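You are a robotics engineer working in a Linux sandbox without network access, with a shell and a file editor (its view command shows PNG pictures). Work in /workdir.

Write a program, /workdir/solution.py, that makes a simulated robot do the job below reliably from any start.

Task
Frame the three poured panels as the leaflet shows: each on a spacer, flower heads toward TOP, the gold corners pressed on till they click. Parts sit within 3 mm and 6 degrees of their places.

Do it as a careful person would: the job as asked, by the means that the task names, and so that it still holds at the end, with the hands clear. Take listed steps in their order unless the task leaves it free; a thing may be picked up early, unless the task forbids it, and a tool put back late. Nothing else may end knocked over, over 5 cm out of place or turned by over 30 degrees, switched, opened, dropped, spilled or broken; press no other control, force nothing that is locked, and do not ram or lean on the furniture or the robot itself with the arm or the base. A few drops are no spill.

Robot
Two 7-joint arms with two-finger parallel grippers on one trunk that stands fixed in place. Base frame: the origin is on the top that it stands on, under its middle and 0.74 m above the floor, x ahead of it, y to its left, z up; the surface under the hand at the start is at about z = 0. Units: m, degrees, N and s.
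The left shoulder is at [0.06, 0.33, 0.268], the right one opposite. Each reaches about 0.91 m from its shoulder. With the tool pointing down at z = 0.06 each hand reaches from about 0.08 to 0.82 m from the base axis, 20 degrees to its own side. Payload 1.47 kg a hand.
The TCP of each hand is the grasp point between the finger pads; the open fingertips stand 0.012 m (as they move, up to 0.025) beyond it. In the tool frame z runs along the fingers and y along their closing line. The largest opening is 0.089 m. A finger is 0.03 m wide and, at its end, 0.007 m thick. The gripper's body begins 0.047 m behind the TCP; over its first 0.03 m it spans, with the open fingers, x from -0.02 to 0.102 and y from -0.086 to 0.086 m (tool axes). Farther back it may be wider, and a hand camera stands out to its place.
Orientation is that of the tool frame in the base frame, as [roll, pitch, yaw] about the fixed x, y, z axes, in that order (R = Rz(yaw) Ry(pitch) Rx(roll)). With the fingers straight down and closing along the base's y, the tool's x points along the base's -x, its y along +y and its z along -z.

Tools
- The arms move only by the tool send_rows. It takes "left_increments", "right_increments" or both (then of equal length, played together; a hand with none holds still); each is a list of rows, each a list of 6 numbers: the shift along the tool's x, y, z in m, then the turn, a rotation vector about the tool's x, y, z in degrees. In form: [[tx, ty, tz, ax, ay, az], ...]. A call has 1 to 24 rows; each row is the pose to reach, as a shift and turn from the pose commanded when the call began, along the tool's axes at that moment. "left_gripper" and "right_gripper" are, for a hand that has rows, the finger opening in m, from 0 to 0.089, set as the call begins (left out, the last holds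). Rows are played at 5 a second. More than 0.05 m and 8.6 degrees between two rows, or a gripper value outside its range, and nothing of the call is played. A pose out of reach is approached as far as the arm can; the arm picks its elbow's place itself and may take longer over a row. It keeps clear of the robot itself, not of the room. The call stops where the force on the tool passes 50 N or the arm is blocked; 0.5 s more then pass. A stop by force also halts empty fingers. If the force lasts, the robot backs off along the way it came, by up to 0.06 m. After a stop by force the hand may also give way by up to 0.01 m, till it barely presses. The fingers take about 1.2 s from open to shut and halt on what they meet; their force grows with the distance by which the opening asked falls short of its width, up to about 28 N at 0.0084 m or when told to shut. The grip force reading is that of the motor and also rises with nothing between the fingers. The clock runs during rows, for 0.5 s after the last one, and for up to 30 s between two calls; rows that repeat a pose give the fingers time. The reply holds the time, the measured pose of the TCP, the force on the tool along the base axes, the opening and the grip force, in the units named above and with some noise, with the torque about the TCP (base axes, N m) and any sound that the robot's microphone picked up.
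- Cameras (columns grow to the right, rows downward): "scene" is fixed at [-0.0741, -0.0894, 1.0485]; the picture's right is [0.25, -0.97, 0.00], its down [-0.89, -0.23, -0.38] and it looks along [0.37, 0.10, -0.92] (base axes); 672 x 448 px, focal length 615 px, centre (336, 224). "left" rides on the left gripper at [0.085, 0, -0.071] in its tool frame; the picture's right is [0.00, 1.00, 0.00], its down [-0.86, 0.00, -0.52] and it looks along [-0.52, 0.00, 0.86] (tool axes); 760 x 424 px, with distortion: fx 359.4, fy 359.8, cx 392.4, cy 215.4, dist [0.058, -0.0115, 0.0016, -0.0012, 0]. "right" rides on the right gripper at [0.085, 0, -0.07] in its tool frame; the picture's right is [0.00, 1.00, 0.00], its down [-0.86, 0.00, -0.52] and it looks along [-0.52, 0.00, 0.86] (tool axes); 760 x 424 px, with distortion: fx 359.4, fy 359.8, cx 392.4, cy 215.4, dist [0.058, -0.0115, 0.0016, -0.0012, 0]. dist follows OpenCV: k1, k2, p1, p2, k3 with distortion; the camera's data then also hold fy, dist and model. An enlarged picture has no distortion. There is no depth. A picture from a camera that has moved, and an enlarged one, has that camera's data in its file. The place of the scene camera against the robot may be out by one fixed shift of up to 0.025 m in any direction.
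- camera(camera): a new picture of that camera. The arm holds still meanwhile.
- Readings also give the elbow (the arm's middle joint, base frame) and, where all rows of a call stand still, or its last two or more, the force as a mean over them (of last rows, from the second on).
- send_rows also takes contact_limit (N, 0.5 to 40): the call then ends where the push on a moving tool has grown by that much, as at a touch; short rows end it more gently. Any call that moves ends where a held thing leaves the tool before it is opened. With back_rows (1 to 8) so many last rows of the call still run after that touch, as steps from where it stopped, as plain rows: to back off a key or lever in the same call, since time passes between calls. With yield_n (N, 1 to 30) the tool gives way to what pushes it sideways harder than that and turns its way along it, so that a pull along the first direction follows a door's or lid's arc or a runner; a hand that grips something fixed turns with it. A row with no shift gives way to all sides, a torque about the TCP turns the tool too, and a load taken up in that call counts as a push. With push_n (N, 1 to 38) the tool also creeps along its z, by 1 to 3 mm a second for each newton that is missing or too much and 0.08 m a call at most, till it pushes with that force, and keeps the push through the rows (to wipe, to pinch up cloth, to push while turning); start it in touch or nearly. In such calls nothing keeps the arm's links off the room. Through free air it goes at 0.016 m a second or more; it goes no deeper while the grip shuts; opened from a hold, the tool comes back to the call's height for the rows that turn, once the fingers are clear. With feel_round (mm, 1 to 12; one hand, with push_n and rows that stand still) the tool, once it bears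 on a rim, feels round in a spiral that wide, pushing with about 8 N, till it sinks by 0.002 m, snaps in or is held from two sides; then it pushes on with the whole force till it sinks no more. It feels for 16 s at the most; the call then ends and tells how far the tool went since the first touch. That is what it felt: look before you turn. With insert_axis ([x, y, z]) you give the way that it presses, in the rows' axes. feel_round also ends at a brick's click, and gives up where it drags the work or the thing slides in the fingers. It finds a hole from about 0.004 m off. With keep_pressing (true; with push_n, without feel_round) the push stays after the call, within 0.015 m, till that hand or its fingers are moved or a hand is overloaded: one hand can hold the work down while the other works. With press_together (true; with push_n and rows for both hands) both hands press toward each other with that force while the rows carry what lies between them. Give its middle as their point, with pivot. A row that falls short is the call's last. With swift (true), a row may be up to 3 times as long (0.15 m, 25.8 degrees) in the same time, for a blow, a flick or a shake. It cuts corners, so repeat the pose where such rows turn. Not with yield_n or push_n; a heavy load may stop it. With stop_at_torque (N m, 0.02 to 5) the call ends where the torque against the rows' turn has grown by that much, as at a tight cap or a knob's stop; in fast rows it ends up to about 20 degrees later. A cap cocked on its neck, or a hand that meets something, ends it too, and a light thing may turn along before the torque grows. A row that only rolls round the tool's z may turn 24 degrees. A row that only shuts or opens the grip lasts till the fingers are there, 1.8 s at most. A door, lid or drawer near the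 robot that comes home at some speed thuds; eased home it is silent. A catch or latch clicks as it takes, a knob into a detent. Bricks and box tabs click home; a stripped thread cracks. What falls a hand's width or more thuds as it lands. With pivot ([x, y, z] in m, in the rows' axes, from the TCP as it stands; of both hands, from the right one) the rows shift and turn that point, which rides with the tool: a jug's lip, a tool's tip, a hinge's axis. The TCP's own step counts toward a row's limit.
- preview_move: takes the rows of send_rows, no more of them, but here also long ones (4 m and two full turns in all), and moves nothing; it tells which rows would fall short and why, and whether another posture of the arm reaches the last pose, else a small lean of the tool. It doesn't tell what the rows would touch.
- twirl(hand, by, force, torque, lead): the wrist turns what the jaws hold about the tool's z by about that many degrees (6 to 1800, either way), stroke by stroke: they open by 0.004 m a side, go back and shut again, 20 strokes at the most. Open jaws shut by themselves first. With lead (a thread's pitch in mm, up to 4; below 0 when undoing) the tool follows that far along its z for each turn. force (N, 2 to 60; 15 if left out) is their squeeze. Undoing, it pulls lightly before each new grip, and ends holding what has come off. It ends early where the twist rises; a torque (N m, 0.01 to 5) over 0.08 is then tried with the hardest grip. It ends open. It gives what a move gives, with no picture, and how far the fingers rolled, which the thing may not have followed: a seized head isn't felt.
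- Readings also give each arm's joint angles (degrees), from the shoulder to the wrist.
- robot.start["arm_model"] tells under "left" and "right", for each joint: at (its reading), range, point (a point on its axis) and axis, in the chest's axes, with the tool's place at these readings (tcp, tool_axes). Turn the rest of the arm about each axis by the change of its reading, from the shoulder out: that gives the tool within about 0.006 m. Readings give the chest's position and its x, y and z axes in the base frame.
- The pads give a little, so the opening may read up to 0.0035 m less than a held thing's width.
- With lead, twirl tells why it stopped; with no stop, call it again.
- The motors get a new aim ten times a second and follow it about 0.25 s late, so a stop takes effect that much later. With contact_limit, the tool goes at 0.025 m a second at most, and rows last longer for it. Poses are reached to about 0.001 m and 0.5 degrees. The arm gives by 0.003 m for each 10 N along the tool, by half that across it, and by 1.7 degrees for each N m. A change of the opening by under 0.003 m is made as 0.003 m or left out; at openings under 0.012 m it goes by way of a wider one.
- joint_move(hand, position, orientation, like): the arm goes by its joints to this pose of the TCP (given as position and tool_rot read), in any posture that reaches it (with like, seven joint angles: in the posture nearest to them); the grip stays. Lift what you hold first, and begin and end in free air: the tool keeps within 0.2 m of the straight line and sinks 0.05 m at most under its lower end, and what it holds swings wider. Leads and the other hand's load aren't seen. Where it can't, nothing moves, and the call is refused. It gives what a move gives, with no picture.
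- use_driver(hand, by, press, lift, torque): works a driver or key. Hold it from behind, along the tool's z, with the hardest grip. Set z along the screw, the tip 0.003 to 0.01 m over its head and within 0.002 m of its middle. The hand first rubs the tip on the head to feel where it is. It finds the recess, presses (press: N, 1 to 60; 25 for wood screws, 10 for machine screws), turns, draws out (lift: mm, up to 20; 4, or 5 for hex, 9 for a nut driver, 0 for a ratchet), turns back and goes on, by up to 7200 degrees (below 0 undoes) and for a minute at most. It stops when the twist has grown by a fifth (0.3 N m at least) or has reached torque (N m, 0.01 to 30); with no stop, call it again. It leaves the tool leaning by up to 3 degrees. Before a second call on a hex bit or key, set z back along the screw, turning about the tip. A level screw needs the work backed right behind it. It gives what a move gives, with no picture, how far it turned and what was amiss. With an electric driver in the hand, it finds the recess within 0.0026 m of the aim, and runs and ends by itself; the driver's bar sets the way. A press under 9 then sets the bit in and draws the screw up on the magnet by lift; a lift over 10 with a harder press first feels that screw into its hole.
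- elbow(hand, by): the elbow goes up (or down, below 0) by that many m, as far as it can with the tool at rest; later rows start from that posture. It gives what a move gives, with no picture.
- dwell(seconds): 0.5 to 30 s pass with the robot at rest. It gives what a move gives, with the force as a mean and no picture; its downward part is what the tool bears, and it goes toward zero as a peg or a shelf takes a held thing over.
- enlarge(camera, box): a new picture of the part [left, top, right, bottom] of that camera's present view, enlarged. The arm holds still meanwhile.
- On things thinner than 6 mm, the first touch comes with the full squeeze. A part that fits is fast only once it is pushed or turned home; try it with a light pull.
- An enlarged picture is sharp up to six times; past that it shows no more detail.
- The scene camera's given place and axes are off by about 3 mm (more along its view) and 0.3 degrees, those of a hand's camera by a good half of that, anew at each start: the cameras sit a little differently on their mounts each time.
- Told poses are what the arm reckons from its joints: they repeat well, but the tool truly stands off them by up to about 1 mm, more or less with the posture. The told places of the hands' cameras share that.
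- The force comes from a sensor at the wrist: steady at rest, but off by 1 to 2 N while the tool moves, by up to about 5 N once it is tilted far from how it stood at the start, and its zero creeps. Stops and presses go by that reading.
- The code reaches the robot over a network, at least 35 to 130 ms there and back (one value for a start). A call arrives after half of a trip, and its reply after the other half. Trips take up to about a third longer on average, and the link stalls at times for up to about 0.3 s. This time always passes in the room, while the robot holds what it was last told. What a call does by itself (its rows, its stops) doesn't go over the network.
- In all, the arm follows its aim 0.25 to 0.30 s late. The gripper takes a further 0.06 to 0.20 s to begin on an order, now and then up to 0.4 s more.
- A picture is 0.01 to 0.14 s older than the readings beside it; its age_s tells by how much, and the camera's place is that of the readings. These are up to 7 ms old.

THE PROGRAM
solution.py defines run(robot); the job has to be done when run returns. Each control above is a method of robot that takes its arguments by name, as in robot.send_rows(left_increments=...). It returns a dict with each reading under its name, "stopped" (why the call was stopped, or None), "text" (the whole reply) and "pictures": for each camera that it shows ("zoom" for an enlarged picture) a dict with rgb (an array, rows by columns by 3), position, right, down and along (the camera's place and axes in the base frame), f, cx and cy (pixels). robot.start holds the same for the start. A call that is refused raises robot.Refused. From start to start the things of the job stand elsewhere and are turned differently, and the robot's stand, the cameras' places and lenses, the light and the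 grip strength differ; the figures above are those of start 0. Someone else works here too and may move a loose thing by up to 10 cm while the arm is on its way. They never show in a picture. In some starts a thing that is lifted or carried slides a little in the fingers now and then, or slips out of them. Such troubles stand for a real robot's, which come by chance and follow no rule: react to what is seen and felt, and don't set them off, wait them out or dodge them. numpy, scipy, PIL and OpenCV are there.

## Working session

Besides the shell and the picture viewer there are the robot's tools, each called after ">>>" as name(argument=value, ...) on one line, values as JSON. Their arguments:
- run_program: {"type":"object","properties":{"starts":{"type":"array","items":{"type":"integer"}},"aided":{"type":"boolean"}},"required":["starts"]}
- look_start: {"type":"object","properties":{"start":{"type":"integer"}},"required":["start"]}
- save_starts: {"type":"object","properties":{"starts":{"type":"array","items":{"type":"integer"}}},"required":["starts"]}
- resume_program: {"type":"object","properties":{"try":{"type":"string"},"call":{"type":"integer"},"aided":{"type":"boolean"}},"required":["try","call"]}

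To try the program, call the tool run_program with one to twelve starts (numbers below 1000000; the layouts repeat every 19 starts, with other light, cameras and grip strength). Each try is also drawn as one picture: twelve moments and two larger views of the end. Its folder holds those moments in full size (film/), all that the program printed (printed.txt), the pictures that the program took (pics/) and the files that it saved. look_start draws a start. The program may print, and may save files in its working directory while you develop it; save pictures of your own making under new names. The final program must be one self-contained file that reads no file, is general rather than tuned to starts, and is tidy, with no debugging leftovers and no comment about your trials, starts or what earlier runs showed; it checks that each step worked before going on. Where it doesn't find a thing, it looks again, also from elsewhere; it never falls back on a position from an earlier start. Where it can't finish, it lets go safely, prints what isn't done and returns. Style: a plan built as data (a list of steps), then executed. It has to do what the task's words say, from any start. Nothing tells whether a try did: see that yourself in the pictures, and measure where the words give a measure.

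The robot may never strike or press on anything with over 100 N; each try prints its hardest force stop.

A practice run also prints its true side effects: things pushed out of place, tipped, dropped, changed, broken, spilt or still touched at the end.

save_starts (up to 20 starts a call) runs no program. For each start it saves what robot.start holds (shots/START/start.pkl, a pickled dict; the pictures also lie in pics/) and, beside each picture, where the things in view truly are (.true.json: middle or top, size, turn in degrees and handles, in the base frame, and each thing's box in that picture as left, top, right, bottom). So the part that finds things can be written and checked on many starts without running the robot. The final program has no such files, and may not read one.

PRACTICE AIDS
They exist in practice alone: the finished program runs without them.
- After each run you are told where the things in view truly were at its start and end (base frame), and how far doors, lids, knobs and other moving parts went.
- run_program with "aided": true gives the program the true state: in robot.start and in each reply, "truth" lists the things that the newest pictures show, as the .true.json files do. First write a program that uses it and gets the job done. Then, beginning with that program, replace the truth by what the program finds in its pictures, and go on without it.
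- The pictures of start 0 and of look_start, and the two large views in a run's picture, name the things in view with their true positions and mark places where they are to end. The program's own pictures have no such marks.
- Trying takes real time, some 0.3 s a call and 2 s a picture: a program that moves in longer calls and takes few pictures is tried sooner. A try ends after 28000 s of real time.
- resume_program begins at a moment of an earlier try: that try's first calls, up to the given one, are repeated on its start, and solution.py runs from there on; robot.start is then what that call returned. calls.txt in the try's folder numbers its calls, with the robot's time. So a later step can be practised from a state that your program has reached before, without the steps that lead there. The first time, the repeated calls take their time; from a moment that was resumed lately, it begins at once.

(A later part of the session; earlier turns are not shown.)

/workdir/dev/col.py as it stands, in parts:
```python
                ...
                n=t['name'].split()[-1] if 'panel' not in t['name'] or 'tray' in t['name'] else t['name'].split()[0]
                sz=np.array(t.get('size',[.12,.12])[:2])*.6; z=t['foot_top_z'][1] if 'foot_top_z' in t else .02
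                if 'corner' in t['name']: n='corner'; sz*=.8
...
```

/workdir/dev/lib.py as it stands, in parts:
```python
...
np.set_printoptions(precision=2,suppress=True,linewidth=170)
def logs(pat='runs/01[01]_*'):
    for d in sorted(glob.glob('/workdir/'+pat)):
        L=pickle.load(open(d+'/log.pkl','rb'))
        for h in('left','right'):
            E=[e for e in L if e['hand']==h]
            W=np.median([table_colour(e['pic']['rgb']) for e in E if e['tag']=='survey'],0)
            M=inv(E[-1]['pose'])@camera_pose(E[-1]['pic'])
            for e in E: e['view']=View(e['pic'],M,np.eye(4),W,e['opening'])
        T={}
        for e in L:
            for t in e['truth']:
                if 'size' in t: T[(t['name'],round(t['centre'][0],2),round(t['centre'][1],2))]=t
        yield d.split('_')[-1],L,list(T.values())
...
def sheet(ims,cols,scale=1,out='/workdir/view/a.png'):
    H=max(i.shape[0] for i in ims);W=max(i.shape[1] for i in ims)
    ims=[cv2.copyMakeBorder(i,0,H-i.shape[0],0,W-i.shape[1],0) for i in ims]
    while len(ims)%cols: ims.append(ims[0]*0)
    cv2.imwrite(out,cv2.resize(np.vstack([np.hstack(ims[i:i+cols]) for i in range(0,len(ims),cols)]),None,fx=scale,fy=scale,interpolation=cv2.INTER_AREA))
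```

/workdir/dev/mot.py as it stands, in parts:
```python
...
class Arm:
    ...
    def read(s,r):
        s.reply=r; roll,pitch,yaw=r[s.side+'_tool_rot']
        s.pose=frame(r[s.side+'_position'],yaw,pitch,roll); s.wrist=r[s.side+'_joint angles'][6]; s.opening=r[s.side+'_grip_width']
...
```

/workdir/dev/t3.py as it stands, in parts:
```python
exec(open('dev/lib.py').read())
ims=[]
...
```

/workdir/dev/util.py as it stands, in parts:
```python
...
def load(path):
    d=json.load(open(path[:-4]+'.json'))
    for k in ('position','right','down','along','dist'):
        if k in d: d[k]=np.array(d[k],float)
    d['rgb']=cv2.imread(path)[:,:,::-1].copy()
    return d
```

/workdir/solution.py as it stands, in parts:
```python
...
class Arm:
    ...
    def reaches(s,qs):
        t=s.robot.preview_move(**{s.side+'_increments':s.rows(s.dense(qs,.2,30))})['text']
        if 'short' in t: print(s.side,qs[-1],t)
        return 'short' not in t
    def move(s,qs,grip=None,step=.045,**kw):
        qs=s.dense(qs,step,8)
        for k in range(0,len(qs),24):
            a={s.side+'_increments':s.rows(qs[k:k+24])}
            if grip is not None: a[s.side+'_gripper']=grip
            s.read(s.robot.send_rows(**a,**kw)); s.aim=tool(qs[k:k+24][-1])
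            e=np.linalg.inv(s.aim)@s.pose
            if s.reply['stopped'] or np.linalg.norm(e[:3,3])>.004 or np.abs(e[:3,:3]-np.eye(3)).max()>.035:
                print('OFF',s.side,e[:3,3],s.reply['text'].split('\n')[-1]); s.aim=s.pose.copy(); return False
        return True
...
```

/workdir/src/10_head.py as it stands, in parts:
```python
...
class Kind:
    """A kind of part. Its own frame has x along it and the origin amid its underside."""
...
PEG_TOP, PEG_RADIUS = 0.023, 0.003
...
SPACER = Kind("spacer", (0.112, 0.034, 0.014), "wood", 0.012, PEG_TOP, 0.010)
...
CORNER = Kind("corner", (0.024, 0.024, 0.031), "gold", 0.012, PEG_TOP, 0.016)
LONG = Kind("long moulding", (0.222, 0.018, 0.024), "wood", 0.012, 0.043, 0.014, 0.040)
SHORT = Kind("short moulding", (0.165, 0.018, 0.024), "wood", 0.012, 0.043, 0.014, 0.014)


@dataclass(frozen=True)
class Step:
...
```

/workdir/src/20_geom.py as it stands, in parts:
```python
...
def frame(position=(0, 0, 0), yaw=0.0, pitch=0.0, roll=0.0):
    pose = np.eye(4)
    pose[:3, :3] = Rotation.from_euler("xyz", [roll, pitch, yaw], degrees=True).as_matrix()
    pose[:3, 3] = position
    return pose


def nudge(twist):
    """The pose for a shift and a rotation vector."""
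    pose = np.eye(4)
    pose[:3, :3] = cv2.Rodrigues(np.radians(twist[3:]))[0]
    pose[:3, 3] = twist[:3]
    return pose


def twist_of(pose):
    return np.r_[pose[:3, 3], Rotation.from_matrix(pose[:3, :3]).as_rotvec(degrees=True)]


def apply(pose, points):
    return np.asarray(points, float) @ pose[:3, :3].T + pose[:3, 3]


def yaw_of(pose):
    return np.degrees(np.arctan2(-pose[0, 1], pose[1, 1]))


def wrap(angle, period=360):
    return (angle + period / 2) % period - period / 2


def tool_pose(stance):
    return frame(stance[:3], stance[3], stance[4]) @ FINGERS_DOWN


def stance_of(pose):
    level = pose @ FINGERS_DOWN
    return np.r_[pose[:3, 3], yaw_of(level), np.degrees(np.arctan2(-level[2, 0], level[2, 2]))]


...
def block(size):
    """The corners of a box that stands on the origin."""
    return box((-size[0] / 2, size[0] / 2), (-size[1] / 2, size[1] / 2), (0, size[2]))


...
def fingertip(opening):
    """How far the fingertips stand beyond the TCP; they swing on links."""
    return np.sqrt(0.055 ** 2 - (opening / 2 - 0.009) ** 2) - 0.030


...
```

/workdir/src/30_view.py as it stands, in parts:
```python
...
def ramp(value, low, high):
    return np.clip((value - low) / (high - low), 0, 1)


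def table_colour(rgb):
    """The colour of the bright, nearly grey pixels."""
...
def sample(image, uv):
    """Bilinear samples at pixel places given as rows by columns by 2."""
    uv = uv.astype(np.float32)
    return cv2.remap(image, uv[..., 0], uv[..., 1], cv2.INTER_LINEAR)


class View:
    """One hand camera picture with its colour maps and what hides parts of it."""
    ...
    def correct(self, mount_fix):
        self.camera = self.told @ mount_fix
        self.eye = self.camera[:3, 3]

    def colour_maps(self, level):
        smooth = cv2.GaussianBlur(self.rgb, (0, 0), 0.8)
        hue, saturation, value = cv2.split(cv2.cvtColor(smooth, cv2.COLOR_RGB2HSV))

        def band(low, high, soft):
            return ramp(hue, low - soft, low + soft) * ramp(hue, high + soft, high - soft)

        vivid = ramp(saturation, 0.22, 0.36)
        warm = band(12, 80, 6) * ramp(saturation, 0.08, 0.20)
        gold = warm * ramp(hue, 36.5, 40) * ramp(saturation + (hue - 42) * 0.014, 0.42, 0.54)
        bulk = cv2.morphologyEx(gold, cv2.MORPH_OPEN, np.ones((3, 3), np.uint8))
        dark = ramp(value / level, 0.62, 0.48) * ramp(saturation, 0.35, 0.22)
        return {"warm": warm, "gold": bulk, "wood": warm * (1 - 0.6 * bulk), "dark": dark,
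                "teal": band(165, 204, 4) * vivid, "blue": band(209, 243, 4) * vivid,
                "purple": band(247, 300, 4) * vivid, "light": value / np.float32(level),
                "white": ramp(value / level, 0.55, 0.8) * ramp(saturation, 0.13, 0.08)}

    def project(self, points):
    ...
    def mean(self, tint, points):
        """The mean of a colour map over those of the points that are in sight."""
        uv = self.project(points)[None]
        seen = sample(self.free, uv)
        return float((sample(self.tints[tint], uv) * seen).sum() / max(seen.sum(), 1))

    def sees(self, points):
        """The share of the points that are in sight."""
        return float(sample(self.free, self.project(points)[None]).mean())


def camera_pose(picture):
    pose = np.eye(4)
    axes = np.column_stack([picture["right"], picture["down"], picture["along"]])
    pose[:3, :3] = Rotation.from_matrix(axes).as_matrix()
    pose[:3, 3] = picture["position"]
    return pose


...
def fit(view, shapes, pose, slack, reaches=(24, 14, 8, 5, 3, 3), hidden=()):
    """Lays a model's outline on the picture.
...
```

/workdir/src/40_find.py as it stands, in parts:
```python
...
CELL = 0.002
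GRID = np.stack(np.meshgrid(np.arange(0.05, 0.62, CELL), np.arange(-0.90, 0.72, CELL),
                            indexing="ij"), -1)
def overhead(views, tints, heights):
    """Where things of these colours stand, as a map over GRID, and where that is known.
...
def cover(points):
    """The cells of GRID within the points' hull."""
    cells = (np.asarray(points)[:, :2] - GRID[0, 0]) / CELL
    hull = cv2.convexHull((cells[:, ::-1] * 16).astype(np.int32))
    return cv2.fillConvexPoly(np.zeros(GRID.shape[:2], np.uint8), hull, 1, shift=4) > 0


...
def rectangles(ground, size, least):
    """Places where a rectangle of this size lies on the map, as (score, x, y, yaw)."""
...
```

View /workdir/view/a.png

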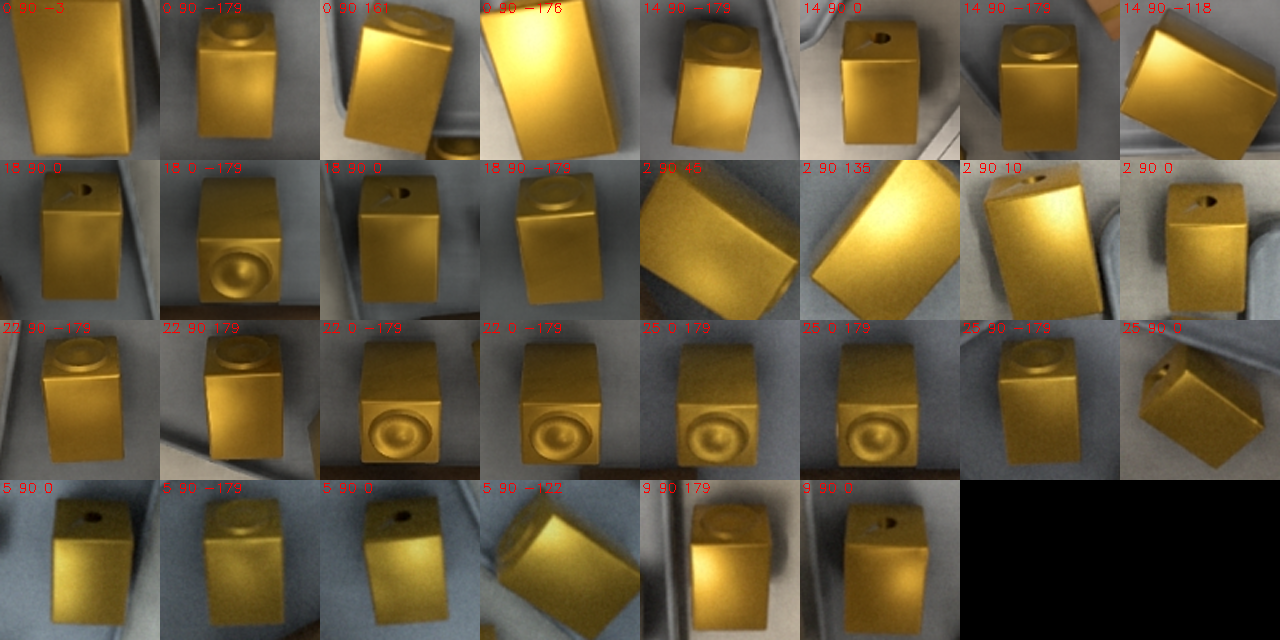

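```bash
cd /workdir; python3 - <<'E'
import re
p='src/10_head.py'; s=open(p).read()
s=s.replace('''LONG = Kind("long''','''LYING = Kind("corner", (0.031, 0.024, 0.024), "gold", 0.012, PEG_TOP, 0.015)
LONG = Kind("long''')
s=s.replace('''"wood", 0.012, 0.043, 0.014, 0.014)
''','''"wood", 0.012, 0.043, 0.014, 0.014)
KINDS = [SPACER, *PANELS, CORNER, LYING, LONG, SHORT]
TRAY_FLOOR = 0.004
''')
s=s.replace('"wood"','"warm"')
open(p,'w').write(s)
p='src/30_view.py'; s=open(p).read()
s=s.replace('''        bulk = cv2.morphologyEx(gold, cv2.MORPH_OPEN, np.ones((3, 3), np.uint8))
''','')
s=s.replace('''"gold": bulk, "wood": warm * (1 - 0.6 * bulk), "dark": dark,''','''"gold": gold, "dark": dark,''')
open(p,'w').write(s)
E
cat >> src/40_find.py <<'E'


@dataclass
class Part:
    kind: Kind
    pose: np.ndarray

    @property
    def solid(self):
        return apply(self.pose, block(self.kind.size))

    def gap(self, other):
        return norm(self.pose[:2, 3] - other.pose[:2, 3])


def disc(width):
    return cv2.getStructuringElement(cv2.MORPH_ELLIPSE, (int(width / CELL) | 1,) * 2)


def find_parts(views, kinds, known=()):
    """The loose parts in these pictures, the surest first. Known parts are left out."""
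    taken = np.any([cover(part.solid) for part in known] + [np.zeros(GRID.shape[:2])], 0)
    taken = cv2.dilate(taken.astype(np.uint8), disc(0.006)) > 0
    found = []
    for kind in kinds:
        ground, _ = overhead(views, [kind.tint], (0.005, min(kind.size[2], 0.024) - 0.002))
        ground[taken] = 0
        if kind in PANELS:
            ground = cv2.morphologyEx(ground, cv2.MORPH_CLOSE, disc(0.026))
        else:
            too_wide = cv2.morphologyEx(ground, cv2.MORPH_OPEN, disc(0.075))
            ground -= np.minimum(ground, cv2.dilate(too_wide, disc(0.030)))
        found += [(score, Part(kind, frame((x, y, TRAY_FLOOR), yaw)))
                  for score, x, y, yaw in rectangles(ground, kind.size, 0.55)]
    parts = []
    for _, part in sorted(found, key=lambda item: -item[0]):
        cells = cover(part.solid)
        if taken[cells].mean() < 0.3:
            parts.append(part)
            taken |= cells
    return parts


def settle(view, part):
    """Fits a part that lies on the table or a tray. A corner is tried in each way of lying."""
    guesses = [part]
    if part.kind in (CORNER, LYING):
        guesses = [Part(kind, part.pose @ frame(yaw=yaw))
                   for kind, yaw in ((CORNER, 0), (LYING, 0), (LYING, 90))]
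    fits = [fit(view, [(block(guess.kind.size), guess.kind.tint, 1)], guess.pose,
                (0.005, 0.005, 0.0006, 0, 0, 8), (10, 7, 5, 3, 3)) for guess in guesses]
    best = int(np.argmax([found.share for found in fits]))
    return Part(guesses[best].kind, fits[best].pose), fits


def head_first(view, panel):
    """The panel's pose with x toward the flower head, where the white is widest."""
    along, across = np.meshgrid(np.linspace(-0.066, 0.066, 67), np.linspace(-0.024, 0.024, 25))
    face = np.dstack([along, across, np.full(along.shape, panel.kind.size[2])])
    uv = view.project(apply(panel.pose, face))
    white = (1 - sample(view.tints[panel.kind.tint], uv)) * ramp(sample(view.tints["light"], uv), .3, .5)
    width = (white * sample(view.free, uv)).mean(0)
    head = np.average(along[0], weights=width ** 3)
    return panel.pose @ frame(yaw=0 if head > 0 else 180), head, width.max()


def hollow(view, face):
    """How dark the middle of a corner's face is against the rest; face has z along its normal."""
    angles = np.linspace(0, 2 * np.pi, 24, endpoint=False)

    def ring(radius):
        return apply(face, radius * np.c_[np.cos(angles), np.sin(angles), 0 * angles])

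    spots = [view.mean("light", ring(0.0015) + face[:3, :2] @ (0.001 * i, 0.001 * j))
             for i, j in product((-1, 0, 1), repeat=2)]
    return 1 - min(spots) / view.mean("light", np.vstack([ring(0.005), ring(0.0065)]))
E
cat > dev/t4.py <<'E'
exec(open('dev/lib.py').read())
ims=[]
for s,L,T in logs('runs/01[01]_*'):
    V=[e['view'] for e in L if e['tag']=='survey']
    t0=time.time();P=find_parts(V,KINDS)
    print(s,[sum(p.kind is k for p in P) for k in KINDS],round(time.time()-t0,1),[(p.kind.name,*p.pose[:2,3].round(2)) for p in P if min(norm(p.pose[:2,3]-t['centre'][:2]) for t in T)>.01])
    for e in L:
        if e['tag'].startswith('hover'):
            v=e['view']; nm=e['tag'][6:].replace(' block','').replace(' canvas','')
            off=.04 if 'long' in nm else .025 if 'corner' in nm else 0
            at=apply(v.tool,[-off,0,0])[:2]
            p=min([p for p in P if p.kind.name==nm],key=lambda p:norm(p.pose[:2,3]-at))
            t=min([t for t in T if t['name']==e['tag'][6:]],key=lambda t:norm(t['centre'][:2]-at))
            q,F=settle(v,p)
            d=inv(v.tool)[:3,:3]@np.r_[q.pose[:2,3]-t['centre'][:2],0]*1000
            x=''
            if q.kind in PANELS: ps,h,w=head_first(v,q); x='head %.3f w %.2f dyaw %.0f'%(h,w,wrap(yaw_of(ps)-t['yaw']))
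            if q.kind is CORNER: x='U hollow %.2f'%hollow(v,q.pose@frame((0,0,.031)))
            if q.kind is LYING:
                sg=np.sign((v.eye-q.pose[:3,3])@q.pose[:3,0]); x='L hollow %.2f truth hole near %d'%(hollow(v,q.pose@frame((sg*.0155,0,.012),0,90)),abs(wrap(t['yaw']-stance_of(v.tool)[3]))<90)
            print('   %-13s'%nm,d[:2],'z%.1f/%.0f'%(q.pose[2,3]*1000,t['foot_top_z'][0]*1000),'yaw %.1f'%wrap(yaw_of(q.pose)-t['yaw'],90),np.array([f.share for f in F]),t['tilt'],x)
E
python3 dev/t4.py
```

```text
start12 [3, 1, 1, 1, 2, 3, 2, 2] 3.3 [('corner', np.float64(0.26), np.float64(0.41))]
   spacer        [0.45 0.28] z4.1/4 yaw -0.1 [0.86] 0 
   purple panel  [-0.98 -0.93] z5.5/4 yaw -0.2 [0.83] 0 head 0.028 w 0.63 dyaw 90
   long moulding [-0.89 -0.57] z2.8/4 yaw -0.1 [0.94] 0 
   corner        [ 1.55 -0.71] z3.8/0 yaw -0.9 [0.46 0.59 0.4 ] 90 L hollow 0.20 truth hole near 1
   corner        [ 0.37 -1.01] z3.9/4 yaw -5.9 [0.57 0.63 0.38] 90 L hollow 0.10 truth hole near 0
   corner        [-0.41 -1.56] z4.0/4 yaw -1.3 [0.54 0.65 0.43] 90 L hollow -0.05 truth hole near 1
   corner        [-1.75  0.09] z3.8/4 yaw -0.2 [0.75 0.47 0.65] 0 U hollow 0.26
start17 [3, 1, 1, 1, 0, 4, 2, 2] 3.1 []
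   spacer        [-0.9   2.37] z3.3/4 yaw -0.4 [0.86] 0 
   purple panel  [-1.39  0.73] z3.8/4 yaw -0.6 [0.81] 0 head -0.026 w 0.65 dyaw 89
   long moulding [-1.51 -0.13] z3.7/4 yaw -0.2 [0.98] 0 
   corner        [-2.75  0.12] z3.9/4 yaw -6.7 [0.56 0.73 0.37] 90 L hollow 0.03 truth hole near 1
   corner        [-3.21  2.05] z4.0/0 yaw 24.7 [0.33 0.54 0.32] 90 L hollow 0.04 truth hole near 1
   corner        [0.06 0.36] z3.8/0 yaw 1.2 [0.54 0.76 0.41] 90 L hollow 0.21 truth hole near 0
   corner        [-1.22 -1.01] z3.8/4 yaw 0.9 [0.57 0.71 0.44] 90 L hollow -0.05 truth hole near 0
start0 [5, 1, 1, 1, 1, 5, 2, 3] 3.7 [('corner', np.float64(0.25), np.float64(0.51)), ('spacer', np.float64(0.21), np.float64(0.57)), ('corner', np.float64(0.31), np.float64(0.68)), ('short moulding', np.float64(0.13), np.float64(-0.6)), ('spacer', np.float64(0.21), np.float64(0.61))]
   spacer        [ 1.97 -0.29] z1.9/4 yaw 0.2 [0.84] 0 
   purple panel  [-1.08  0.9 ] z1.5/4 yaw 0.4 [0.61] 0 head 0.016 w 0.59 dyaw 90
   long moulding [-0.69 -1.35] z2.7/4 yaw -0.2 [0.9] 0 
   corner        [ 3.08 -0.46] z3.7/4 yaw 3.8 [0.35 0.6  0.21] 90 L hollow 0.73 truth hole near 1
   corner        [ 2.87 -1.85] z4.0/4 yaw -1.5 [0.56 0.76 0.4 ] 90 L hollow -0.01 truth hole near 0
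   corner        [ 2.21 -5.15] z4.1/0 yaw -1.2 [0.45 0.45 0.48] 90 L hollow 0.02 truth hole near 0
   corner        [ 1.82 -0.45] z3.9/4 yaw 5.6 [0.53 0.87 0.38] 90 L hollow 0.13 truth hole near 0
start14 [5, 1, 1, 1, 1, 5, 2, 3] 3.3 [('corner', np.float64(0.31), np.float64(0.69)), ('spacer', np.float64(0.21), np.float64(0.57)), ('short moulding', np.float64(0.13), np.float64(-0.6)), ('corner', np.float64(0.26), np.float64(0.52)), ('spacer', np.float64(0.21), np.float64(0.61))]
   spacer        [-1.92  0.56] z3.2/4 yaw -0.3 [0.85] 0 
   purple panel  [-2.34  0.82] z2.1/4 yaw -0.2 [0.71] 0 head 0.021 w 0.61 dyaw 90
   long moulding [-2.45 -0.18] z2.6/4 yaw 0.0 [0.99] 0 
   corner        [-1.9  -2.27] z4.0/4 yaw -7.9 [0.5  0.79 0.39] 90 L hollow 0.06 truth hole near 0
   corner        [ 2.48 -0.74] z3.8/0 yaw -0.2 [0.56 0.65 0.4 ] 90 L hollow 0.56 truth hole near 1
   corner        [-2.53 -0.42] z3.9/4 yaw 0.6 [0.53 0.77 0.4 ] 90 L hollow 0.17 truth hole near 0
   corner        [ 1.44 -0.07] z3.6/0 yaw 0.9 [0.61 0.66 0.44] 90 L hollow 0.20 truth hole near 0
start18 [3, 1, 1, 1, 1, 3, 2, 2] 3.1 []
   spacer        [-0.97 -0.38] z5.1/4 yaw -0.4 [0.96] 0 
   purple panel  [-1.16 -0.31] z6.3/4 yaw -0.3 [0.73] 0 head -0.028 w 0.65 dyaw 90
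   long moulding [0.72 0.73] z3.2/4 yaw -0.2 [0.95] 0 
   corner        [ 1.89 -0.14] z4.0/4 yaw -1.5 [0.29 0.66 0.41] 90 L hollow 0.22 truth hole near 1
   corner        [-2.4 -0.8] z4.3/4 yaw -0.7 [0.77 0.81 0.24] 0 L hollow 0.01 truth hole near 0
   corner        [ 0.6  -0.73] z4.0/4 yaw 0.2 [0.53 0.76 0.41] 90 L hollow 0.21 truth hole near 1
   corner        [0.55 0.09] z3.9/4 yaw 5.6 [0.6  0.77 0.37] 90 L hollow 0.16 truth hole near 0
start2 [3, 1, 1, 1, 1, 4, 2, 2] 3.2 [('corner', np.float64(0.25), np.float64(0.57))]
   spacer        [-2.78 -0.57] z2.2/4 yaw -0.2 [0.99] 0 
   purple panel  [-4.82 -0.22] z3.0/4 yaw -0.3 [0.83] 0 head 0.027 w 0.62 dyaw 90
   long moulding [0.46 2.64] z4.6/4 yaw -0.1 [0.95] 0 
   corner        [-0.38  1.8 ] z4.2/4 yaw 6.1 [0.69 0.79 0.46] 90 L hollow 0.65 truth hole near 1
   corner        [-3.77  2.37] z4.2/4 yaw 7.7 [0.63 0.76 0.39] 90 L hollow 0.10 truth hole near 0
   corner        [0.3  1.57] z4.1/0 yaw 0.3 [0.69 0.79 0.41] 90 L hollow 0.22 truth hole near 0
   corner        [2.37 1.99] z3.9/0 yaw 1.5 [0.71 0.71 0.44] 90 U hollow 0.05
start22 [4, 1, 1, 1, 3, 3, 2, 4] 3.3 [('spacer', np.float64(0.21), np.float64(0.57)), ('corner', np.float64(0.31), np.float64(0.68)), ('corner', np.float64(0.25), np.float64(0.51)), ('short moulding', np.float64(0.13), np.float64(-0.6)), ('short moulding', np.float64(0.19), np.float64(0.64))]
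   spacer        [0.11 0.6 ] z3.0/4 yaw -0.0 [0.98] 0 
   purple panel  [-1.52 -0.06] z2.5/4 yaw -0.0 [0.7] 0 head -0.010 w 0.68 dyaw 90
   long moulding [-1.73  1.78] z2.5/4 yaw -0.1 [0.91] 0 
   corner        [1.24 0.74] z3.9/4 yaw 4.5 [0.5  0.68 0.37] 90 L hollow 0.05 truth hole near 0
   corner        [2.1  0.72] z3.9/4 yaw 2.4 [0.61 0.65 0.4 ] 90 L hollow 0.15 truth hole near 0
   corner        [-3.9  -0.27] z3.8/4 yaw -0.8 [0.81 0.93 0.41] 0 L hollow 0.03 truth hole near 0
   corner        [-4.36 -0.36] z3.7/4 yaw -0.6 [0.77 0.92 0.41] 0 L hollow 0.03 truth hole near 0
start25 [5, 1, 1, 1, 3, 3, 2, 4] 3.2 [('spacer', np.float64(0.21), np.float64(0.57)), ('corner', np.float64(0.25), np.float64(0.52)), ('corner', np.float64(0.31), np.float64(0.68)), ('short moulding', np.float64(0.12), np.float64(-0.59)), ('short moulding', np.float64(0.19), np.float64(0.63)), ('spacer', np.float64(0.21), np.float64(0.61))]
   spacer        [-0.05  0.52] z3.4/4 yaw -0.2 [0.96] 0 
   purple panel  [-0.97  0.36] z2.3/4 yaw -0.1 [0.74] 0 head 0.014 w 0.63 dyaw 90
   long moulding [-3.35 -0.39] z2.8/4 yaw -0.1 [0.93] 0 
   corner        [-1.58 -1.39] z3.9/4 yaw -0.0 [0.85 0.8  0.41] 0 U hollow -0.12
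   corner        [-4.65 -1.19] z4.2/4 yaw 0.3 [0.9  0.95 0.41] 0 L hollow 0.02 truth hole near 0
   corner        [ 0.2  -0.06] z3.9/4 yaw 4.1 [0.5  0.79 0.44] 90 L hollow 0.15 truth hole near 0
   corner        [ 1.56 -2.83] z4.1/0 yaw -43.4 [0.4  0.37 0.27] 90 U hollow 0.03
start5 [4, 1, 1, 1, 1, 4, 2, 3] 3.3 [('spacer', np.float64(0.21), np.float64(0.52)), ('corner', np.float64(0.26), np.float64(0.46)), ('short moulding', np.float64(0.12), np.float64(-0.62))]
   spacer        [-0.16 -0.03] z1.9/4 yaw -0.4 [0.99] 0 
   purple panel  [-2.54  0.41] z1.5/4 yaw -0.3 [0.78] 0 head 0.020 w 0.60 dyaw 90
   long moulding [1.12 1.75] z2.9/4 yaw 0.1 [0.89] 0 
   corner        [-0.12  2.24] z4.1/4 yaw -3.6 [0.6  0.79 0.44] 90 L hollow 0.62 truth hole near 1
   corner        [-0.28  1.14] z3.9/4 yaw 3.3 [0.58 0.79 0.39] 90 L hollow 0.14 truth hole near 0
   corner        [0.3  1.82] z4.0/4 yaw 6.5 [0.56 0.73 0.48] 90 L hollow 0.62 truth hole near 1
   corner        [5.82 2.85] z4.1/0 yaw 1.3 [0.6  0.56 0.44] 90 U hollow 0.02
start9 [3, 1, 1, 1, 0, 4, 2, 3] 3.2 [('short moulding', np.float64(0.22), np.float64(0.61))]
   spacer        [ 1.18 -2.77] z3.7/4 yaw -0.0 [0.93] 0 
   purple panel  [ 1.24 -2.93] z5.0/4 yaw -0.1 [0.84] 0 head 0.028 w 0.64 dyaw 90
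   long moulding [-1.96  2.  ] z4.6/4 yaw -0.1 [0.96] 0 
   corner        [0.53 2.68] z4.2/0 yaw -0.5 [0.6  0.66 0.41] 90 L hollow 0.04 truth hole near 0
   corner        [-1.17  0.96] z4.1/4 yaw -1.4 [0.69 0.77 0.37] 90 L hollow 0.40 truth hole near 1
```

```bash
cd /workdir; cat > dev/t5.py <<'E'
exec(open('dev/lib.py').read())
ims=[]
for s,L,T in logs('runs/01[01]_*'):
    V=[e['view'] for e in L if e['tag']=='survey']
    for k in PANELS:
        t=[t for t in T if k.tint in t['name']][0]
        P=frame([*t['centre'][:2],.004],t['yaw']+90)
        v=min(V,key=lambda v:norm(v.eye[:2]-P[:2,3])+(1-v.sees(apply(P,block(k.size)))))
        a,c=np.meshgrid(np.linspace(.075,-.075,220),np.linspace(.03,-.03,84),indexing='ij')
        ims.append((sample(v.rgb,v.project(apply(P,np.dstack([a,c,a*0+.016])))).clip(0,1)*255).astype(np.uint8)[:,:,::-1])
sheet(ims,15)
E
rm -f view/a.png; python3 dev/t5.py
```

```text
(no output)
```

View /workdir/view/a.png

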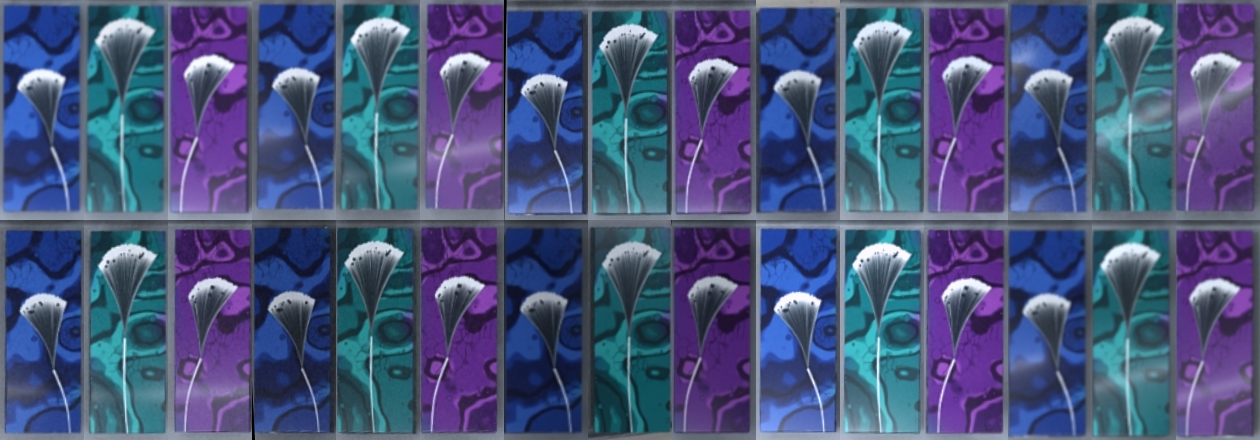

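```bash
cd /workdir; python3 - <<'E'
p='src/40_find.py'; s=open(p).read()
a=s.index('def find_parts')
s=s[:a]+'''def without_cloth(views):
    """The cells that aren't part of something gold-coloured and far larger than a corner."""
    gold, _ = overhead(views, ["gold"], (0.010,))
    _, labels, stats, _ = cv2.connectedComponentsWithStats((gold > 0.4).astype(np.uint8))
    large = 1 + np.flatnonzero(stats[1:, cv2.CC_STAT_AREA] * CELL ** 2 > 0.008)
    cloth = cv2.dilate(np.isin(labels, large).astype(np.uint8), disc(0.024))
    return cv2.morphologyEx(cloth, cv2.MORPH_CLOSE, disc(0.05)) == 0


def find_parts(views, kinds, known=()):
    """The loose parts in these pictures, the surest first. Known parts are left out."""
    taken = np.any([cover(part.solid) for part in known] + [np.zeros(GRID.shape[:2])], 0)
    allowed = without_cloth(views) & (cv2.dilate(taken.astype(np.uint8), disc(0.006)) == 0)
    found = []
    for kind in kinds:
        ground, _ = overhead(views, [kind.tint], (0.005, min(kind.size[2], 0.024) - 0.002))
        if kind in PANELS:
            ground = cv2.morphologyEx(ground, cv2.MORPH_CLOSE, disc(0.026))
        found += [(score, Part(kind, frame((x, y, TRAY_FLOOR), yaw)))
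                  for score, x, y, yaw in rectangles(ground * allowed, kind.size, 0.6)]
    parts = []
    for _, part in sorted(found, key=lambda item: -item[0]):
        cells = cover(part.solid)
        if taken[cells].mean() < 0.3:
            parts.append(part)
            taken |= cells
    return parts


def find_board(views):
    """The board's pose, with y toward the white word TOP; None if it isn't in sight."""
    ground, _ = overhead(views, ["dark"], (BOARD_SIZE[2],))
    found = rectangles(ground, BOARD_SIZE, 0.7)
    if not found:
        return None
    _, x, y, yaw = max(found)
    poses = [frame((x, y, 0), yaw + turn) for turn in (0, 180)]
    word = [(TOP_MARK[0] + u, TOP_MARK[1] + v, 0)
            for u, v, _ in box((-0.016, 0.016), (-0.008, 0.008), (0,))]
    return min(poses, key=lambda pose: ground[cover(apply(pose, word))].mean())


def settle(view, part):
    """Fits a part that lies on the table or a tray. A corner is tried in each way of lying."""
    guesses = [part]
    if part.kind in (CORNER, LYING):
        guesses = [Part(kind, part.pose @ frame(yaw=yaw))
                   for kind, yaw in ((CORNER, 0), (LYING, 0), (LYING, 90))]
    fits = [fit(view, [(block(guess.kind.size), guess.kind.tint, 1)], guess.pose,
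                (0.005, 0.005, 0, 0, 0, 8), (10, 7, 5, 3, 3)) for guess in guesses]
    best = int(np.argmax([found.share for found in fits]))
    part = Part(guesses[best].kind, fits[best].pose)
    if part.kind in PANELS and crown(view, part) < 0:
        part.pose = part.pose @ frame(yaw=180)
    return part, fits[best].share


def crown(view, panel):
    """How far along the panel the white crown of its flower lies."""
    along, across = np.meshgrid(np.linspace(-0.066, 0.066, 67), np.linspace(-0.025, 0.025, 26))
    face = np.dstack([along, across, np.full(along.shape, panel.kind.size[2])])
    uv = view.project(apply(panel.pose, face))
    white = sample(view.rgb, uv).min(2) * sample(view.free, uv)
    sheen = white[[0, 1, -2, -1]].mean(0)
    return along[0, (np.maximum(white - sheen, 0) ** 2).mean(0).argmax()]


def hollow(view, face):
    """How much darker a corner's face is in its middle; the face's pose has z as its normal."""
    angles = np.linspace(0, 2 * np.pi, 24, endpoint=False)
    circle = np.c_[np.cos(angles), np.sin(angles), 0 * angles]

    def darkness(middle):
        spot, ring = (view.mean("light", apply(face, middle + r * circle)) for r in (0.0015, 0.0055))
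        return 1 - spot / max(ring, 0.01)

    offsets = np.arange(-0.004, 0.0041, 0.001)
    return max(darkness(middle) for middle in box(offsets, offsets, (0,)))
'''
open(p,'w').write(s)
E
cat > src/50_hand.py <<'E'
# -------------------------------------------------------------------- hands

WIDE_OPEN = 0.089
CARRY_HEIGHT = 0.105


class Trouble(Exception):
    """Something went amiss, and the step has to be begun anew."""


def route(start, goal):
    """The stances to a goal: up first, down last, and large turns made in the open."""
    height = max(start[2], goal[2], CARRY_HEIGHT)
    leave, arrive = start.copy(), goal.copy()
    leave[2] = arrive[2] = height
    if abs(start[3] - goal[3]) < 20:
        return [leave, arrive, goal]
    turn_from, turn_to = leave.copy(), arrive.copy()
    turn_from[0], turn_to[0] = np.clip([start[0], goal[0]], 0.31, 0.35)
    return [leave, turn_from, turn_to, arrive, goal]


class Hand:
    """One arm with its gripper and camera."""

    def __init__(self, robot, side):
        self.robot, self.side = robot, side
        self.sign = 1 if side == "left" else -1
        self.shoulder = np.array([0.06, 0.33 * self.sign])
        self.read(robot.start)
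        self.aim = self.pose
        self.mount = inv(self.pose) @ camera_pose(robot.start["pictures"][side])
        self.mount_fix = np.eye(4)
        self.white = None
        self.load = None  # the part that it holds, placed in the tool frame

    def read(self, reply):
        roll, pitch, yaw = reply[f"{self.side}_tool_rot"]
        self.pose = frame(reply[f"{self.side}_position"], yaw, pitch, roll)
        self.wrist = reply[f"{self.side}_joint angles"][6]
        self.opening = reply[f"{self.side}_grip_width"]
        self.force = np.array(reply[f"{self.side}_ft_force"])
        self.torque = np.array(reply[f"{self.side}_torque"])
        self.stopped, self.text = reply.get("stopped"), reply.get("text", "")

    def outward(self, stance):
        """The heading at which the wrist is amid its range."""
        x, y = stance[:2] - self.shoulder
        return 180 + np.degrees(np.arctan2(y, x))

    def unwound(self, stance, near=None):
        """The same stance, with the heading that the wrist gets to it by."""
        stance = np.array(stance, float)
        near = self.outward(stance) if near is None else near
        stance[3] = near + wrap(stance[3] - near)
        return stance

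    @property
    def stance(self):
        stance = stance_of(self.aim)
        return self.unwound(stance, self.outward(stance) + self.sign * self.wrist)

    def in_steps(self, stances, shift, turn):
        steps, last = [], self.stance
        for stance in stances:
            change = stance - last
            count = int(np.ceil(max(norm(change[:3]) / shift, norm(change[3:]) / turn) - 1e-3))
            steps += [last + change * (k + 1) / count for k in range(count)]
            last = stance
        return steps or [last]

    def rows(self, stances):
        rows, last = [], np.zeros(3)
        for stance in stances:
            twist = twist_of(inv(self.aim) @ tool_pose(stance))
            other_way = twist[3:] * (1 - 360 / max(norm(twist[3:]), 1e-9))
            last = min(twist[3:], other_way, key=lambda turn: norm(turn - last))
            rows.append([*map(float, twist[:3]), *map(float, last)])
        return {f"{self.side}_increments": rows}

    def reaches(self, stances):
        steps = self.in_steps(stances, 1.0, 90)
        try:
            return "fall short" not in self.robot.preview_move(**self.rows(steps))["text"]
        except self.robot.Refused:
            return False

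    def send(self, steps, opening=None, **options):
        if opening is not None:
            options[f"{self.side}_gripper"] = float(opening)
        self.read(self.robot.send_rows(**self.rows(steps), **options))
        goal = tool_pose(steps[-1])
        error = twist_of(inv(goal) @ self.pose)
        arrived = not self.stopped and norm(error[:3]) < 0.005 and norm(error[3:]) < 2.5
        self.aim = goal @ nudge(error / 2) if arrived else self.pose
        return arrived

    def move(self, stances, shift=0.04, **options):
        """Goes through the stances; False if it was stopped or fell short."""
        steps = self.in_steps(stances, shift, 8)
        steps.append(steps[-1])
        return all(self.send(steps[k:k + 24], **options) for k in range(0, len(steps), 24))

    def go(self, stance, **options):
        """Goes straight to a stance nearby."""
        return self.move([self.unwound(stance, self.stance[3])], **options)

    def travel(self, stance, **options):
        """Goes to a stance anywhere, if the way is in reach."""
        stances = route(self.stance, self.unwound(stance))
        return self.reaches(stances) and self.move(stances, **options)

    def trim(self, stance, tolerance=0.0004):
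        """Goes to a stance nearby, and corrects until the arm reads it closely."""
        for _ in range(4):
            if not self.go(stance):
                return False
            if norm(self.pose[:2, 3] - stance[:2]) < tolerance:
                break
        return True

    def rise(self, height=CARRY_HEIGHT):
        stance = self.stance
        stance[2] = max(stance[2], height)
        return self.go(stance)

    def set_opening(self, opening):
        self.read(self.robot.send_rows(**{f"{self.side}_increments": [[0] * 6],
                                          f"{self.side}_gripper": float(opening)}))

    def picture(self):
        return self.robot.camera(camera=self.side)["pictures"][self.side]

    def view(self, picture=None):
        return View(picture or self.picture(), self.mount, self.mount_fix, self.white, self.opening)

    def park(self):
        stance = np.array([0.26, 0.62 * self.sign, 0.22, 90 * self.sign, 0])
        return norm(self.pose[:3, 3] - stance[:3]) < 0.02 or self.travel(stance)
E
cat > src/60_job.py <<'E'
# ------------------------------------------------------------------ the job

SURVEY = {"right": (-0.705, -0.525, -0.345, -0.165), "left": (0.485, 0.305, 0.125)}
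HOVER = 0.058  # height of a held part's underside while its place is measured


def grasp(kind, pose):
    """The stance that holds a part with this pose across its width."""
    height = kind.size[2] - kind.bite + fingertip(kind.size[1])
    return np.r_[apply(pose, (-kind.hold, 0, height)), yaw_of(pose), 0]


def lookout(kind, pose):
    """The stance from which the whole of a part shows from above, between the open fingers."""
    return np.r_[pose[:2, 3], 0.10 + 0.2 * kind.size[0], yaw_of(pose), 20]


def turns(kind):
    return (0, 90, 180, 270) if kind is CORNER else (0, 180)


def strain(hand, stance):
    """How awkward a stance is: far away, cramped, near the wrist's end or near the leaflet."""
    reach = norm(stance[:2] - hand.shoulder)
    twist = abs(wrap(stance[3] - hand.outward(stance)))
    body = apply(tool_pose(stance), np.vstack([box((-0.02, 0.11), (-0.05, 0.05), (-0.047,)),
                                               box((-0.015, 0.015), (-0.03, 0.03), (0.025,))]))
    back = (body[:, 0] - 0.73 * body[:, 2]).max()
    return ((reach / 0.7) ** 4 + 2 * ramp(reach, 0.26, 0.12) + 0.3 * (twist / 180) ** 4
            + 3 * ramp(back, 0.46, 0.54))


class Job:
    def __init__(self, robot):
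        self.hands = [Hand(robot, side) for side in SURVEY]
        self.board = None
        self.loose = []
        self.done = []
        self.stage = None

    def place_of(self, step):
        return self.board @ frame((step.x, step.y, step.kind.seat), step.yaw)

    @property
    def placed(self):
        return [Part(step.kind, self.place_of(step)) for step in self.done]

    def clear_for(self, hand):
        for other in self.hands:
            if other is not hand and not other.park():
                raise Trouble(f"the {other.side} arm can't get out of the way")

    # ---- looking

    def survey(self):
        views = []
        for hand in self.hands:
            self.clear_for(hand)
            pictures = [hand.picture() for y in SURVEY[hand.side]
                        if hand.travel([0.3, y, 0.26, 90 * hand.sign, 20], opening=WIDE_OPEN)]
            if hand.white is None:
                hand.white = np.median([table_colour(p["rgb"]) for p in pictures], 0)
            views += [hand.view(picture) for picture in pictures]
        if self.board is None:
            self.board = find_board(views)
        self.loose = find_parts(views, KINDS, self.placed)

    def board_shapes(self):
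        covered = [step for step in self.done]
        return [(block(BOARD_SIZE), "dark", 0.25)] + [(peg(*place), "warm", 1) for place in PEGS]

    def calibrate(self, hand):
        """Finds how the camera truly sits on the hand, from the board seen from three sides."""
        self.clear_for(hand)
        middle, views = self.board[:3, 3], []
        for turn in (-120, 0, 120):
            stance = np.r_[middle[:2], 0.19, hand.outward(middle) + turn, 20]
            if hand.travel(stance):
                views.append(hand.view())
        shapes = self.board_shapes()
        fits = [fit(view, shapes, self.board, (0.005, 0.005, 0.003, 0.3, 0.3, 2), (16, 10, 6, 3, 3))
                for view in views]

        def moved(values):
            return self.board @ frame((*values[6:8], 0), values[8])

        def errors(values):
            for view in views:
                view.correct(nudge(values[:6]))
            return np.concatenate(
                [found.edges.errors(view, moved(values)) * np.sqrt(found.edges.weights)
                 for view, found in zip(views, fits)] + [values[:3] / 0.002, values[3:6] / 0.2])

        scale = [0.001] * 3 + [0.1] * 3 + [0.001, 0.001, 0.1]
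        values = least_squares(errors, np.zeros(9), loss="soft_l1", f_scale=0.7, x_scale=scale).x
        hand.mount_fix, self.board = nudge(values[:6]), moved(values)
        note("calib", hand, values, fits)

    # ---- taking

    def choose(self, part, place, kind):
        """The easiest way to bring a part to a place: a hand, and how each is turned."""
        ways = []
        for hand, first, second in product(self.hands, turns(part.kind), turns(kind)):
            if kind in PANELS and first != second:
                continue
            start, end = part.pose @ frame(yaw=first), place @ frame(yaw=second)
            stances = [lookout(part.kind, start), grasp(part.kind, start), grasp(part.kind, end)]
            ways.append((strain(hand, stances[1]) + strain(hand, stances[2]), hand, first, second, stances))
        for _, hand, first, second, stances in sorted(ways, key=lambda way: way[0]):
            self.clear_for(hand)
            look, take, put = (hand.unwound(stance) for stance in stances)
            if hand.reaches(route(hand.stance, look) + [take] + route(take, put)):
                return hand, first, second
        raise Trouble(f"no arm can bring the {kind.name} to its place")

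    def sight(self, hand, part, turn):
        if not hand.travel(lookout(part.kind, part.pose @ frame(yaw=turn)), opening=WIDE_OPEN):
            raise Trouble("couldn't get there")
        view = hand.view()
        kinds = [kind for kind in KINDS if kind.tint == part.kind.tint]
        seen = [other for other in find_parts([view], kinds, self.placed) if other.kind.name == part.kind.name]
        if not seen:
            raise Trouble("not seen")
        found, share = settle(view, min(seen, key=part.gap))
        note("sight", hand, view, found, share)
        return found

    def take(self, hand, kind, pose):
        stance = grasp(kind, pose)
        above = stance + (0, 0, 0.05, 0, 0)
        hand.go(above, opening=kind.size[1] + 0.012)
        hand.trim(above)
        if not hand.go(stance, contact_limit=6):
            hand.rise()
            raise Trouble("bump")
        hand.set_opening(0)
        note("grip", hand)
        if abs(hand.opening - kind.size[1]) > 0.003:
            hand.set_opening(kind.size[1] + 0.012)
            hand.rise()
            raise Trouble("missed")
        along = (inv(hand.pose) @ pose)[:3, 3] * (1, 0, 1)
        hand.load = Part(kind, frame(along) @ FINGERS_DOWN)
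        hand.rise()

    # ---- placing

    def seat(self, hand, step, turn):
        kind = step.kind

        def stance_at(height):
            place = self.board @ frame((step.x, step.y, height), step.yaw + turn)
            return stance_of(place @ inv(hand.load.pose))

        if not hand.travel(stance_at(HOVER)):
            raise Trouble("carry " + str(hand.stopped))
        view = hand.view()
        held = fit(view, [(block(kind.size), kind.tint, 1)], view.tool @ hand.load.pose,
                   (0.003, 0.0005, 0.0005, 0, 1, 0.3), (16, 10, 6, 3, 3))
        before = hand.load.pose
        hand.load.pose = inv(view.tool) @ held.pose
        hidden = [part.solid for part in self.placed] + [apply(held.pose, block(kind.size))]
        board = fit(view, self.board_shapes(), self.board, (0.002, 0.002, 0, 0, 0, 0.5), (12, 6, 3, 3), hidden)
        note("hover", hand, view, held, board, before, self.board)
        self.board = board.pose
        hand.trim(stance_at(kind.entry + 0.004))
        note("above", hand, stance_at(kind.entry + 0.004))
        hand.go(stance_at(kind.seat - 0.004), contact_limit=6, shift=0.003)
        note("down", hand, stance_at(kind.seat))
        if kind is CORNER:
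            hand.go(hand.stance, push_n=25)
            note("press", hand, stance_at(kind.seat))
        hand.set_opening(kind.size[1] + 0.006)
        hand.load = None
        hand.rise()
        self.done.append(step)
        note("placed", hand, Part(kind, self.place_of(step)))

    def do(self, step):
        for part in [part for part in self.loose if part.kind.name == step.kind.name][:1]:
            self.loose = [other for other in self.loose if other is not part]
            hand, first, second = self.choose(part, self.place_of(step), step.kind)
            part = self.sight(hand, part, first)
            if part.kind is not step.kind:
                return
            hand, first, second = self.choose(part, self.place_of(step), step.kind)
            part = self.sight(hand, part, first)
            pose = min((part.pose @ frame(yaw=t) for t in turns(part.kind)), key=lambda p: abs(wrap(yaw_of(p) - hand.stance[3])))
            self.take(hand, part.kind, pose)
            self.seat(hand, step, second)


def run(robot):
    job = Job(robot)
    for hand in job.hands:
        stance = hand.stance
        hand.go([min(stance[0], 0.3), stance[1], 0.22, stance[3], 0])
    job.survey()
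    for hand in job.hands[::-1]:
        job.calibrate(hand)
    job.loose.sort(key=lambda p: p.kind is LYING)
    for step in PLAN:
        try:
            job.do(step)
        except Trouble as trouble:
            print(step.kind.name, trouble)
    for hand in job.hands:
        hand.park()
E
cat > dev/tail.py <<'E'


# ---- development hooks
import pickle, time
np.set_printoptions(precision=2, suppress=True, linewidth=200)
LOG = []; TRUTH = []; ROBOT = []
def near_truth(name, xy):
    T = [t for t in TRUTH if 'size' in t and all(w in t['name'] for w in name.split()) and 'tray' not in t['name']]
    return min(T, key=lambda t: norm(np.array(t['centre'][:2]) - xy)) if T else None
def against(name, pose, size, ref):
    c = apply(pose, (0, 0, size[2] / 2)); t = near_truth(name, c[:2])
    if t is None: return ''
    d = ref[:3, :3].T @ (c - t['centre']) * 1000
    return 'err %s yaw %.0f tilt %s z %s' % (d[:2].round(1), wrap(yaw_of(pose) - t['yaw'], 90), t['tilt'], t['foot_top_z'])
def dump(view, fits, tag):
    im = (np.clip(view.rgb, 0, 1) * 255).astype(np.uint8)[:, :, ::-1].copy()
    for f in fits:
        e = f.edges; er = e.errors(view, f.pose)
        for p, w, r in zip(view.project(apply(f.pose, e.points)), e.weights, er):
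            cv2.circle(im, tuple(p.round().astype(int)), 1, (0, 255, 0) if w > 0 and abs(r) < 1.5 else (0, 0, 255), -1)
    cv2.imwrite('d%03d_%s.jpg' % (len(LOG), tag), im)
def mm(t): return np.r_[t[:3] * 1000, t[3:]].round(1)
def note(tag, hand, *a):
    p = lambda *x: print('%3d %s %-6s' % (CALLS[0], hand.side[0].upper(), tag), *x)
    if tag == 'calib': p(mm(a[0][:6]), np.array([f.share for f in a[1]]))
    elif tag == 'sight': p(a[1].kind.name, a[1].pose[:2, 3].round(3), 'share %.2f' % a[2], against(a[1].kind.name, a[1].pose, a[1].kind.size, hand.pose))
    elif tag == 'grip': p('%.1f' % (hand.opening * 1000))
    elif tag == 'hover':
        view, held, board, before, old = a
        p('pic', len(LOG), 'held', mm(twist_of(inv(before) @ hand.load.pose)), held.count, '%.2f' % held.share, against(hand.load.kind.name, held.pose, hand.load.kind.size, hand.pose).split(' z ')[0], '| board', mm(twist_of(inv(old) @ board.pose))[[0, 1, 5]], board.count, '%.2f' % board.share)
        dump(view, [held, board], tag)
    elif tag in ('above', 'down', 'press'):
        d = hand.pose[:3, :3].T @ (hand.pose[:3, 3] - a[0][:3])
        p((d * 1000).round(1), 'F', hand.force.round(1), 'T', hand.torque.round(2), (hand.stopped or '')[:30], [l for l in hand.text.split('\n') if 'ound' in l or 'lick' in l])
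    elif tag == 'placed':
        hand.picture(); p(a[0].kind.name, against(a[0].kind.name, a[0].pose, a[0].kind.size, hand.pose))
    else: p(*a)
CALLS = [0]
class Spy:
    def __init__(s, r): s.r = r; s.start = r.start; s.Refused = r.Refused
    def __getattr__(s, n):
        f = getattr(s.r, n)
        def g(**k):
            CALLS[0] += 1
            r = f(**k)
            if n == 'camera':
                TRUTH[:] = r.get('truth') or []
                h = [h for h in HANDS if h.side == k['camera']][0]
                pic = dict(r['pictures'][k['camera']])
                LOG.append(dict(pic=pic, side=h.side, mount=h.mount, fix=h.mount_fix, white=h.white, opening=h.opening, truth=r.get('truth'), load=h.load and (h.load.kind.name, h.load.pose.copy())))
            if n == 'preview_move' and 'short' in r['text']: print('    preview', list(k)[0][:5], r['text'][:150].replace('\n', ' '))
            if n == 'send_rows' and r['stopped'] and 'as much as' not in r['stopped']: print('    STOP', CALLS[0], r['stopped'][:200])
            return r
        return g
HANDS = []
_init = Hand.__init__
def _hand(s, *a): _init(s, *a); HANDS.append(s)
Hand.__init__ = _hand
_run = run
def run(robot):
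    t0 = time.process_time()
    try: _run(Spy(robot))
    finally:
        for e in LOG: e['pic']['rgb'] = cv2.imencode('.png', e['pic']['rgb'])[1]
        pickle.dump(LOG, open('log.pkl', 'wb')); print('cpu %.0f calls %d pics %d' % (time.process_time() - t0, CALLS[0], len(LOG)))
E
cat > dev/build.sh <<'E'
#!/bin/bash
cd /workdir; python3 - "$@" <<'P'
import glob,sys
s='\n\n'.join(open(f).read().strip('\n')+'\n' for f in sorted(glob.glob('src/*.py')))
for f in sys.argv[1:]: s+=open(f).read()
compile(s,'s','exec'); open('solution.py','w').write(s)
P
E
chmod +x dev/build.sh; dev/build.sh dev/tail.py; df -h /workdir | tail -1; du -sh runs
```

```text
/dev/vda        252G  1.9G   80G   3% /
398M	runs
```

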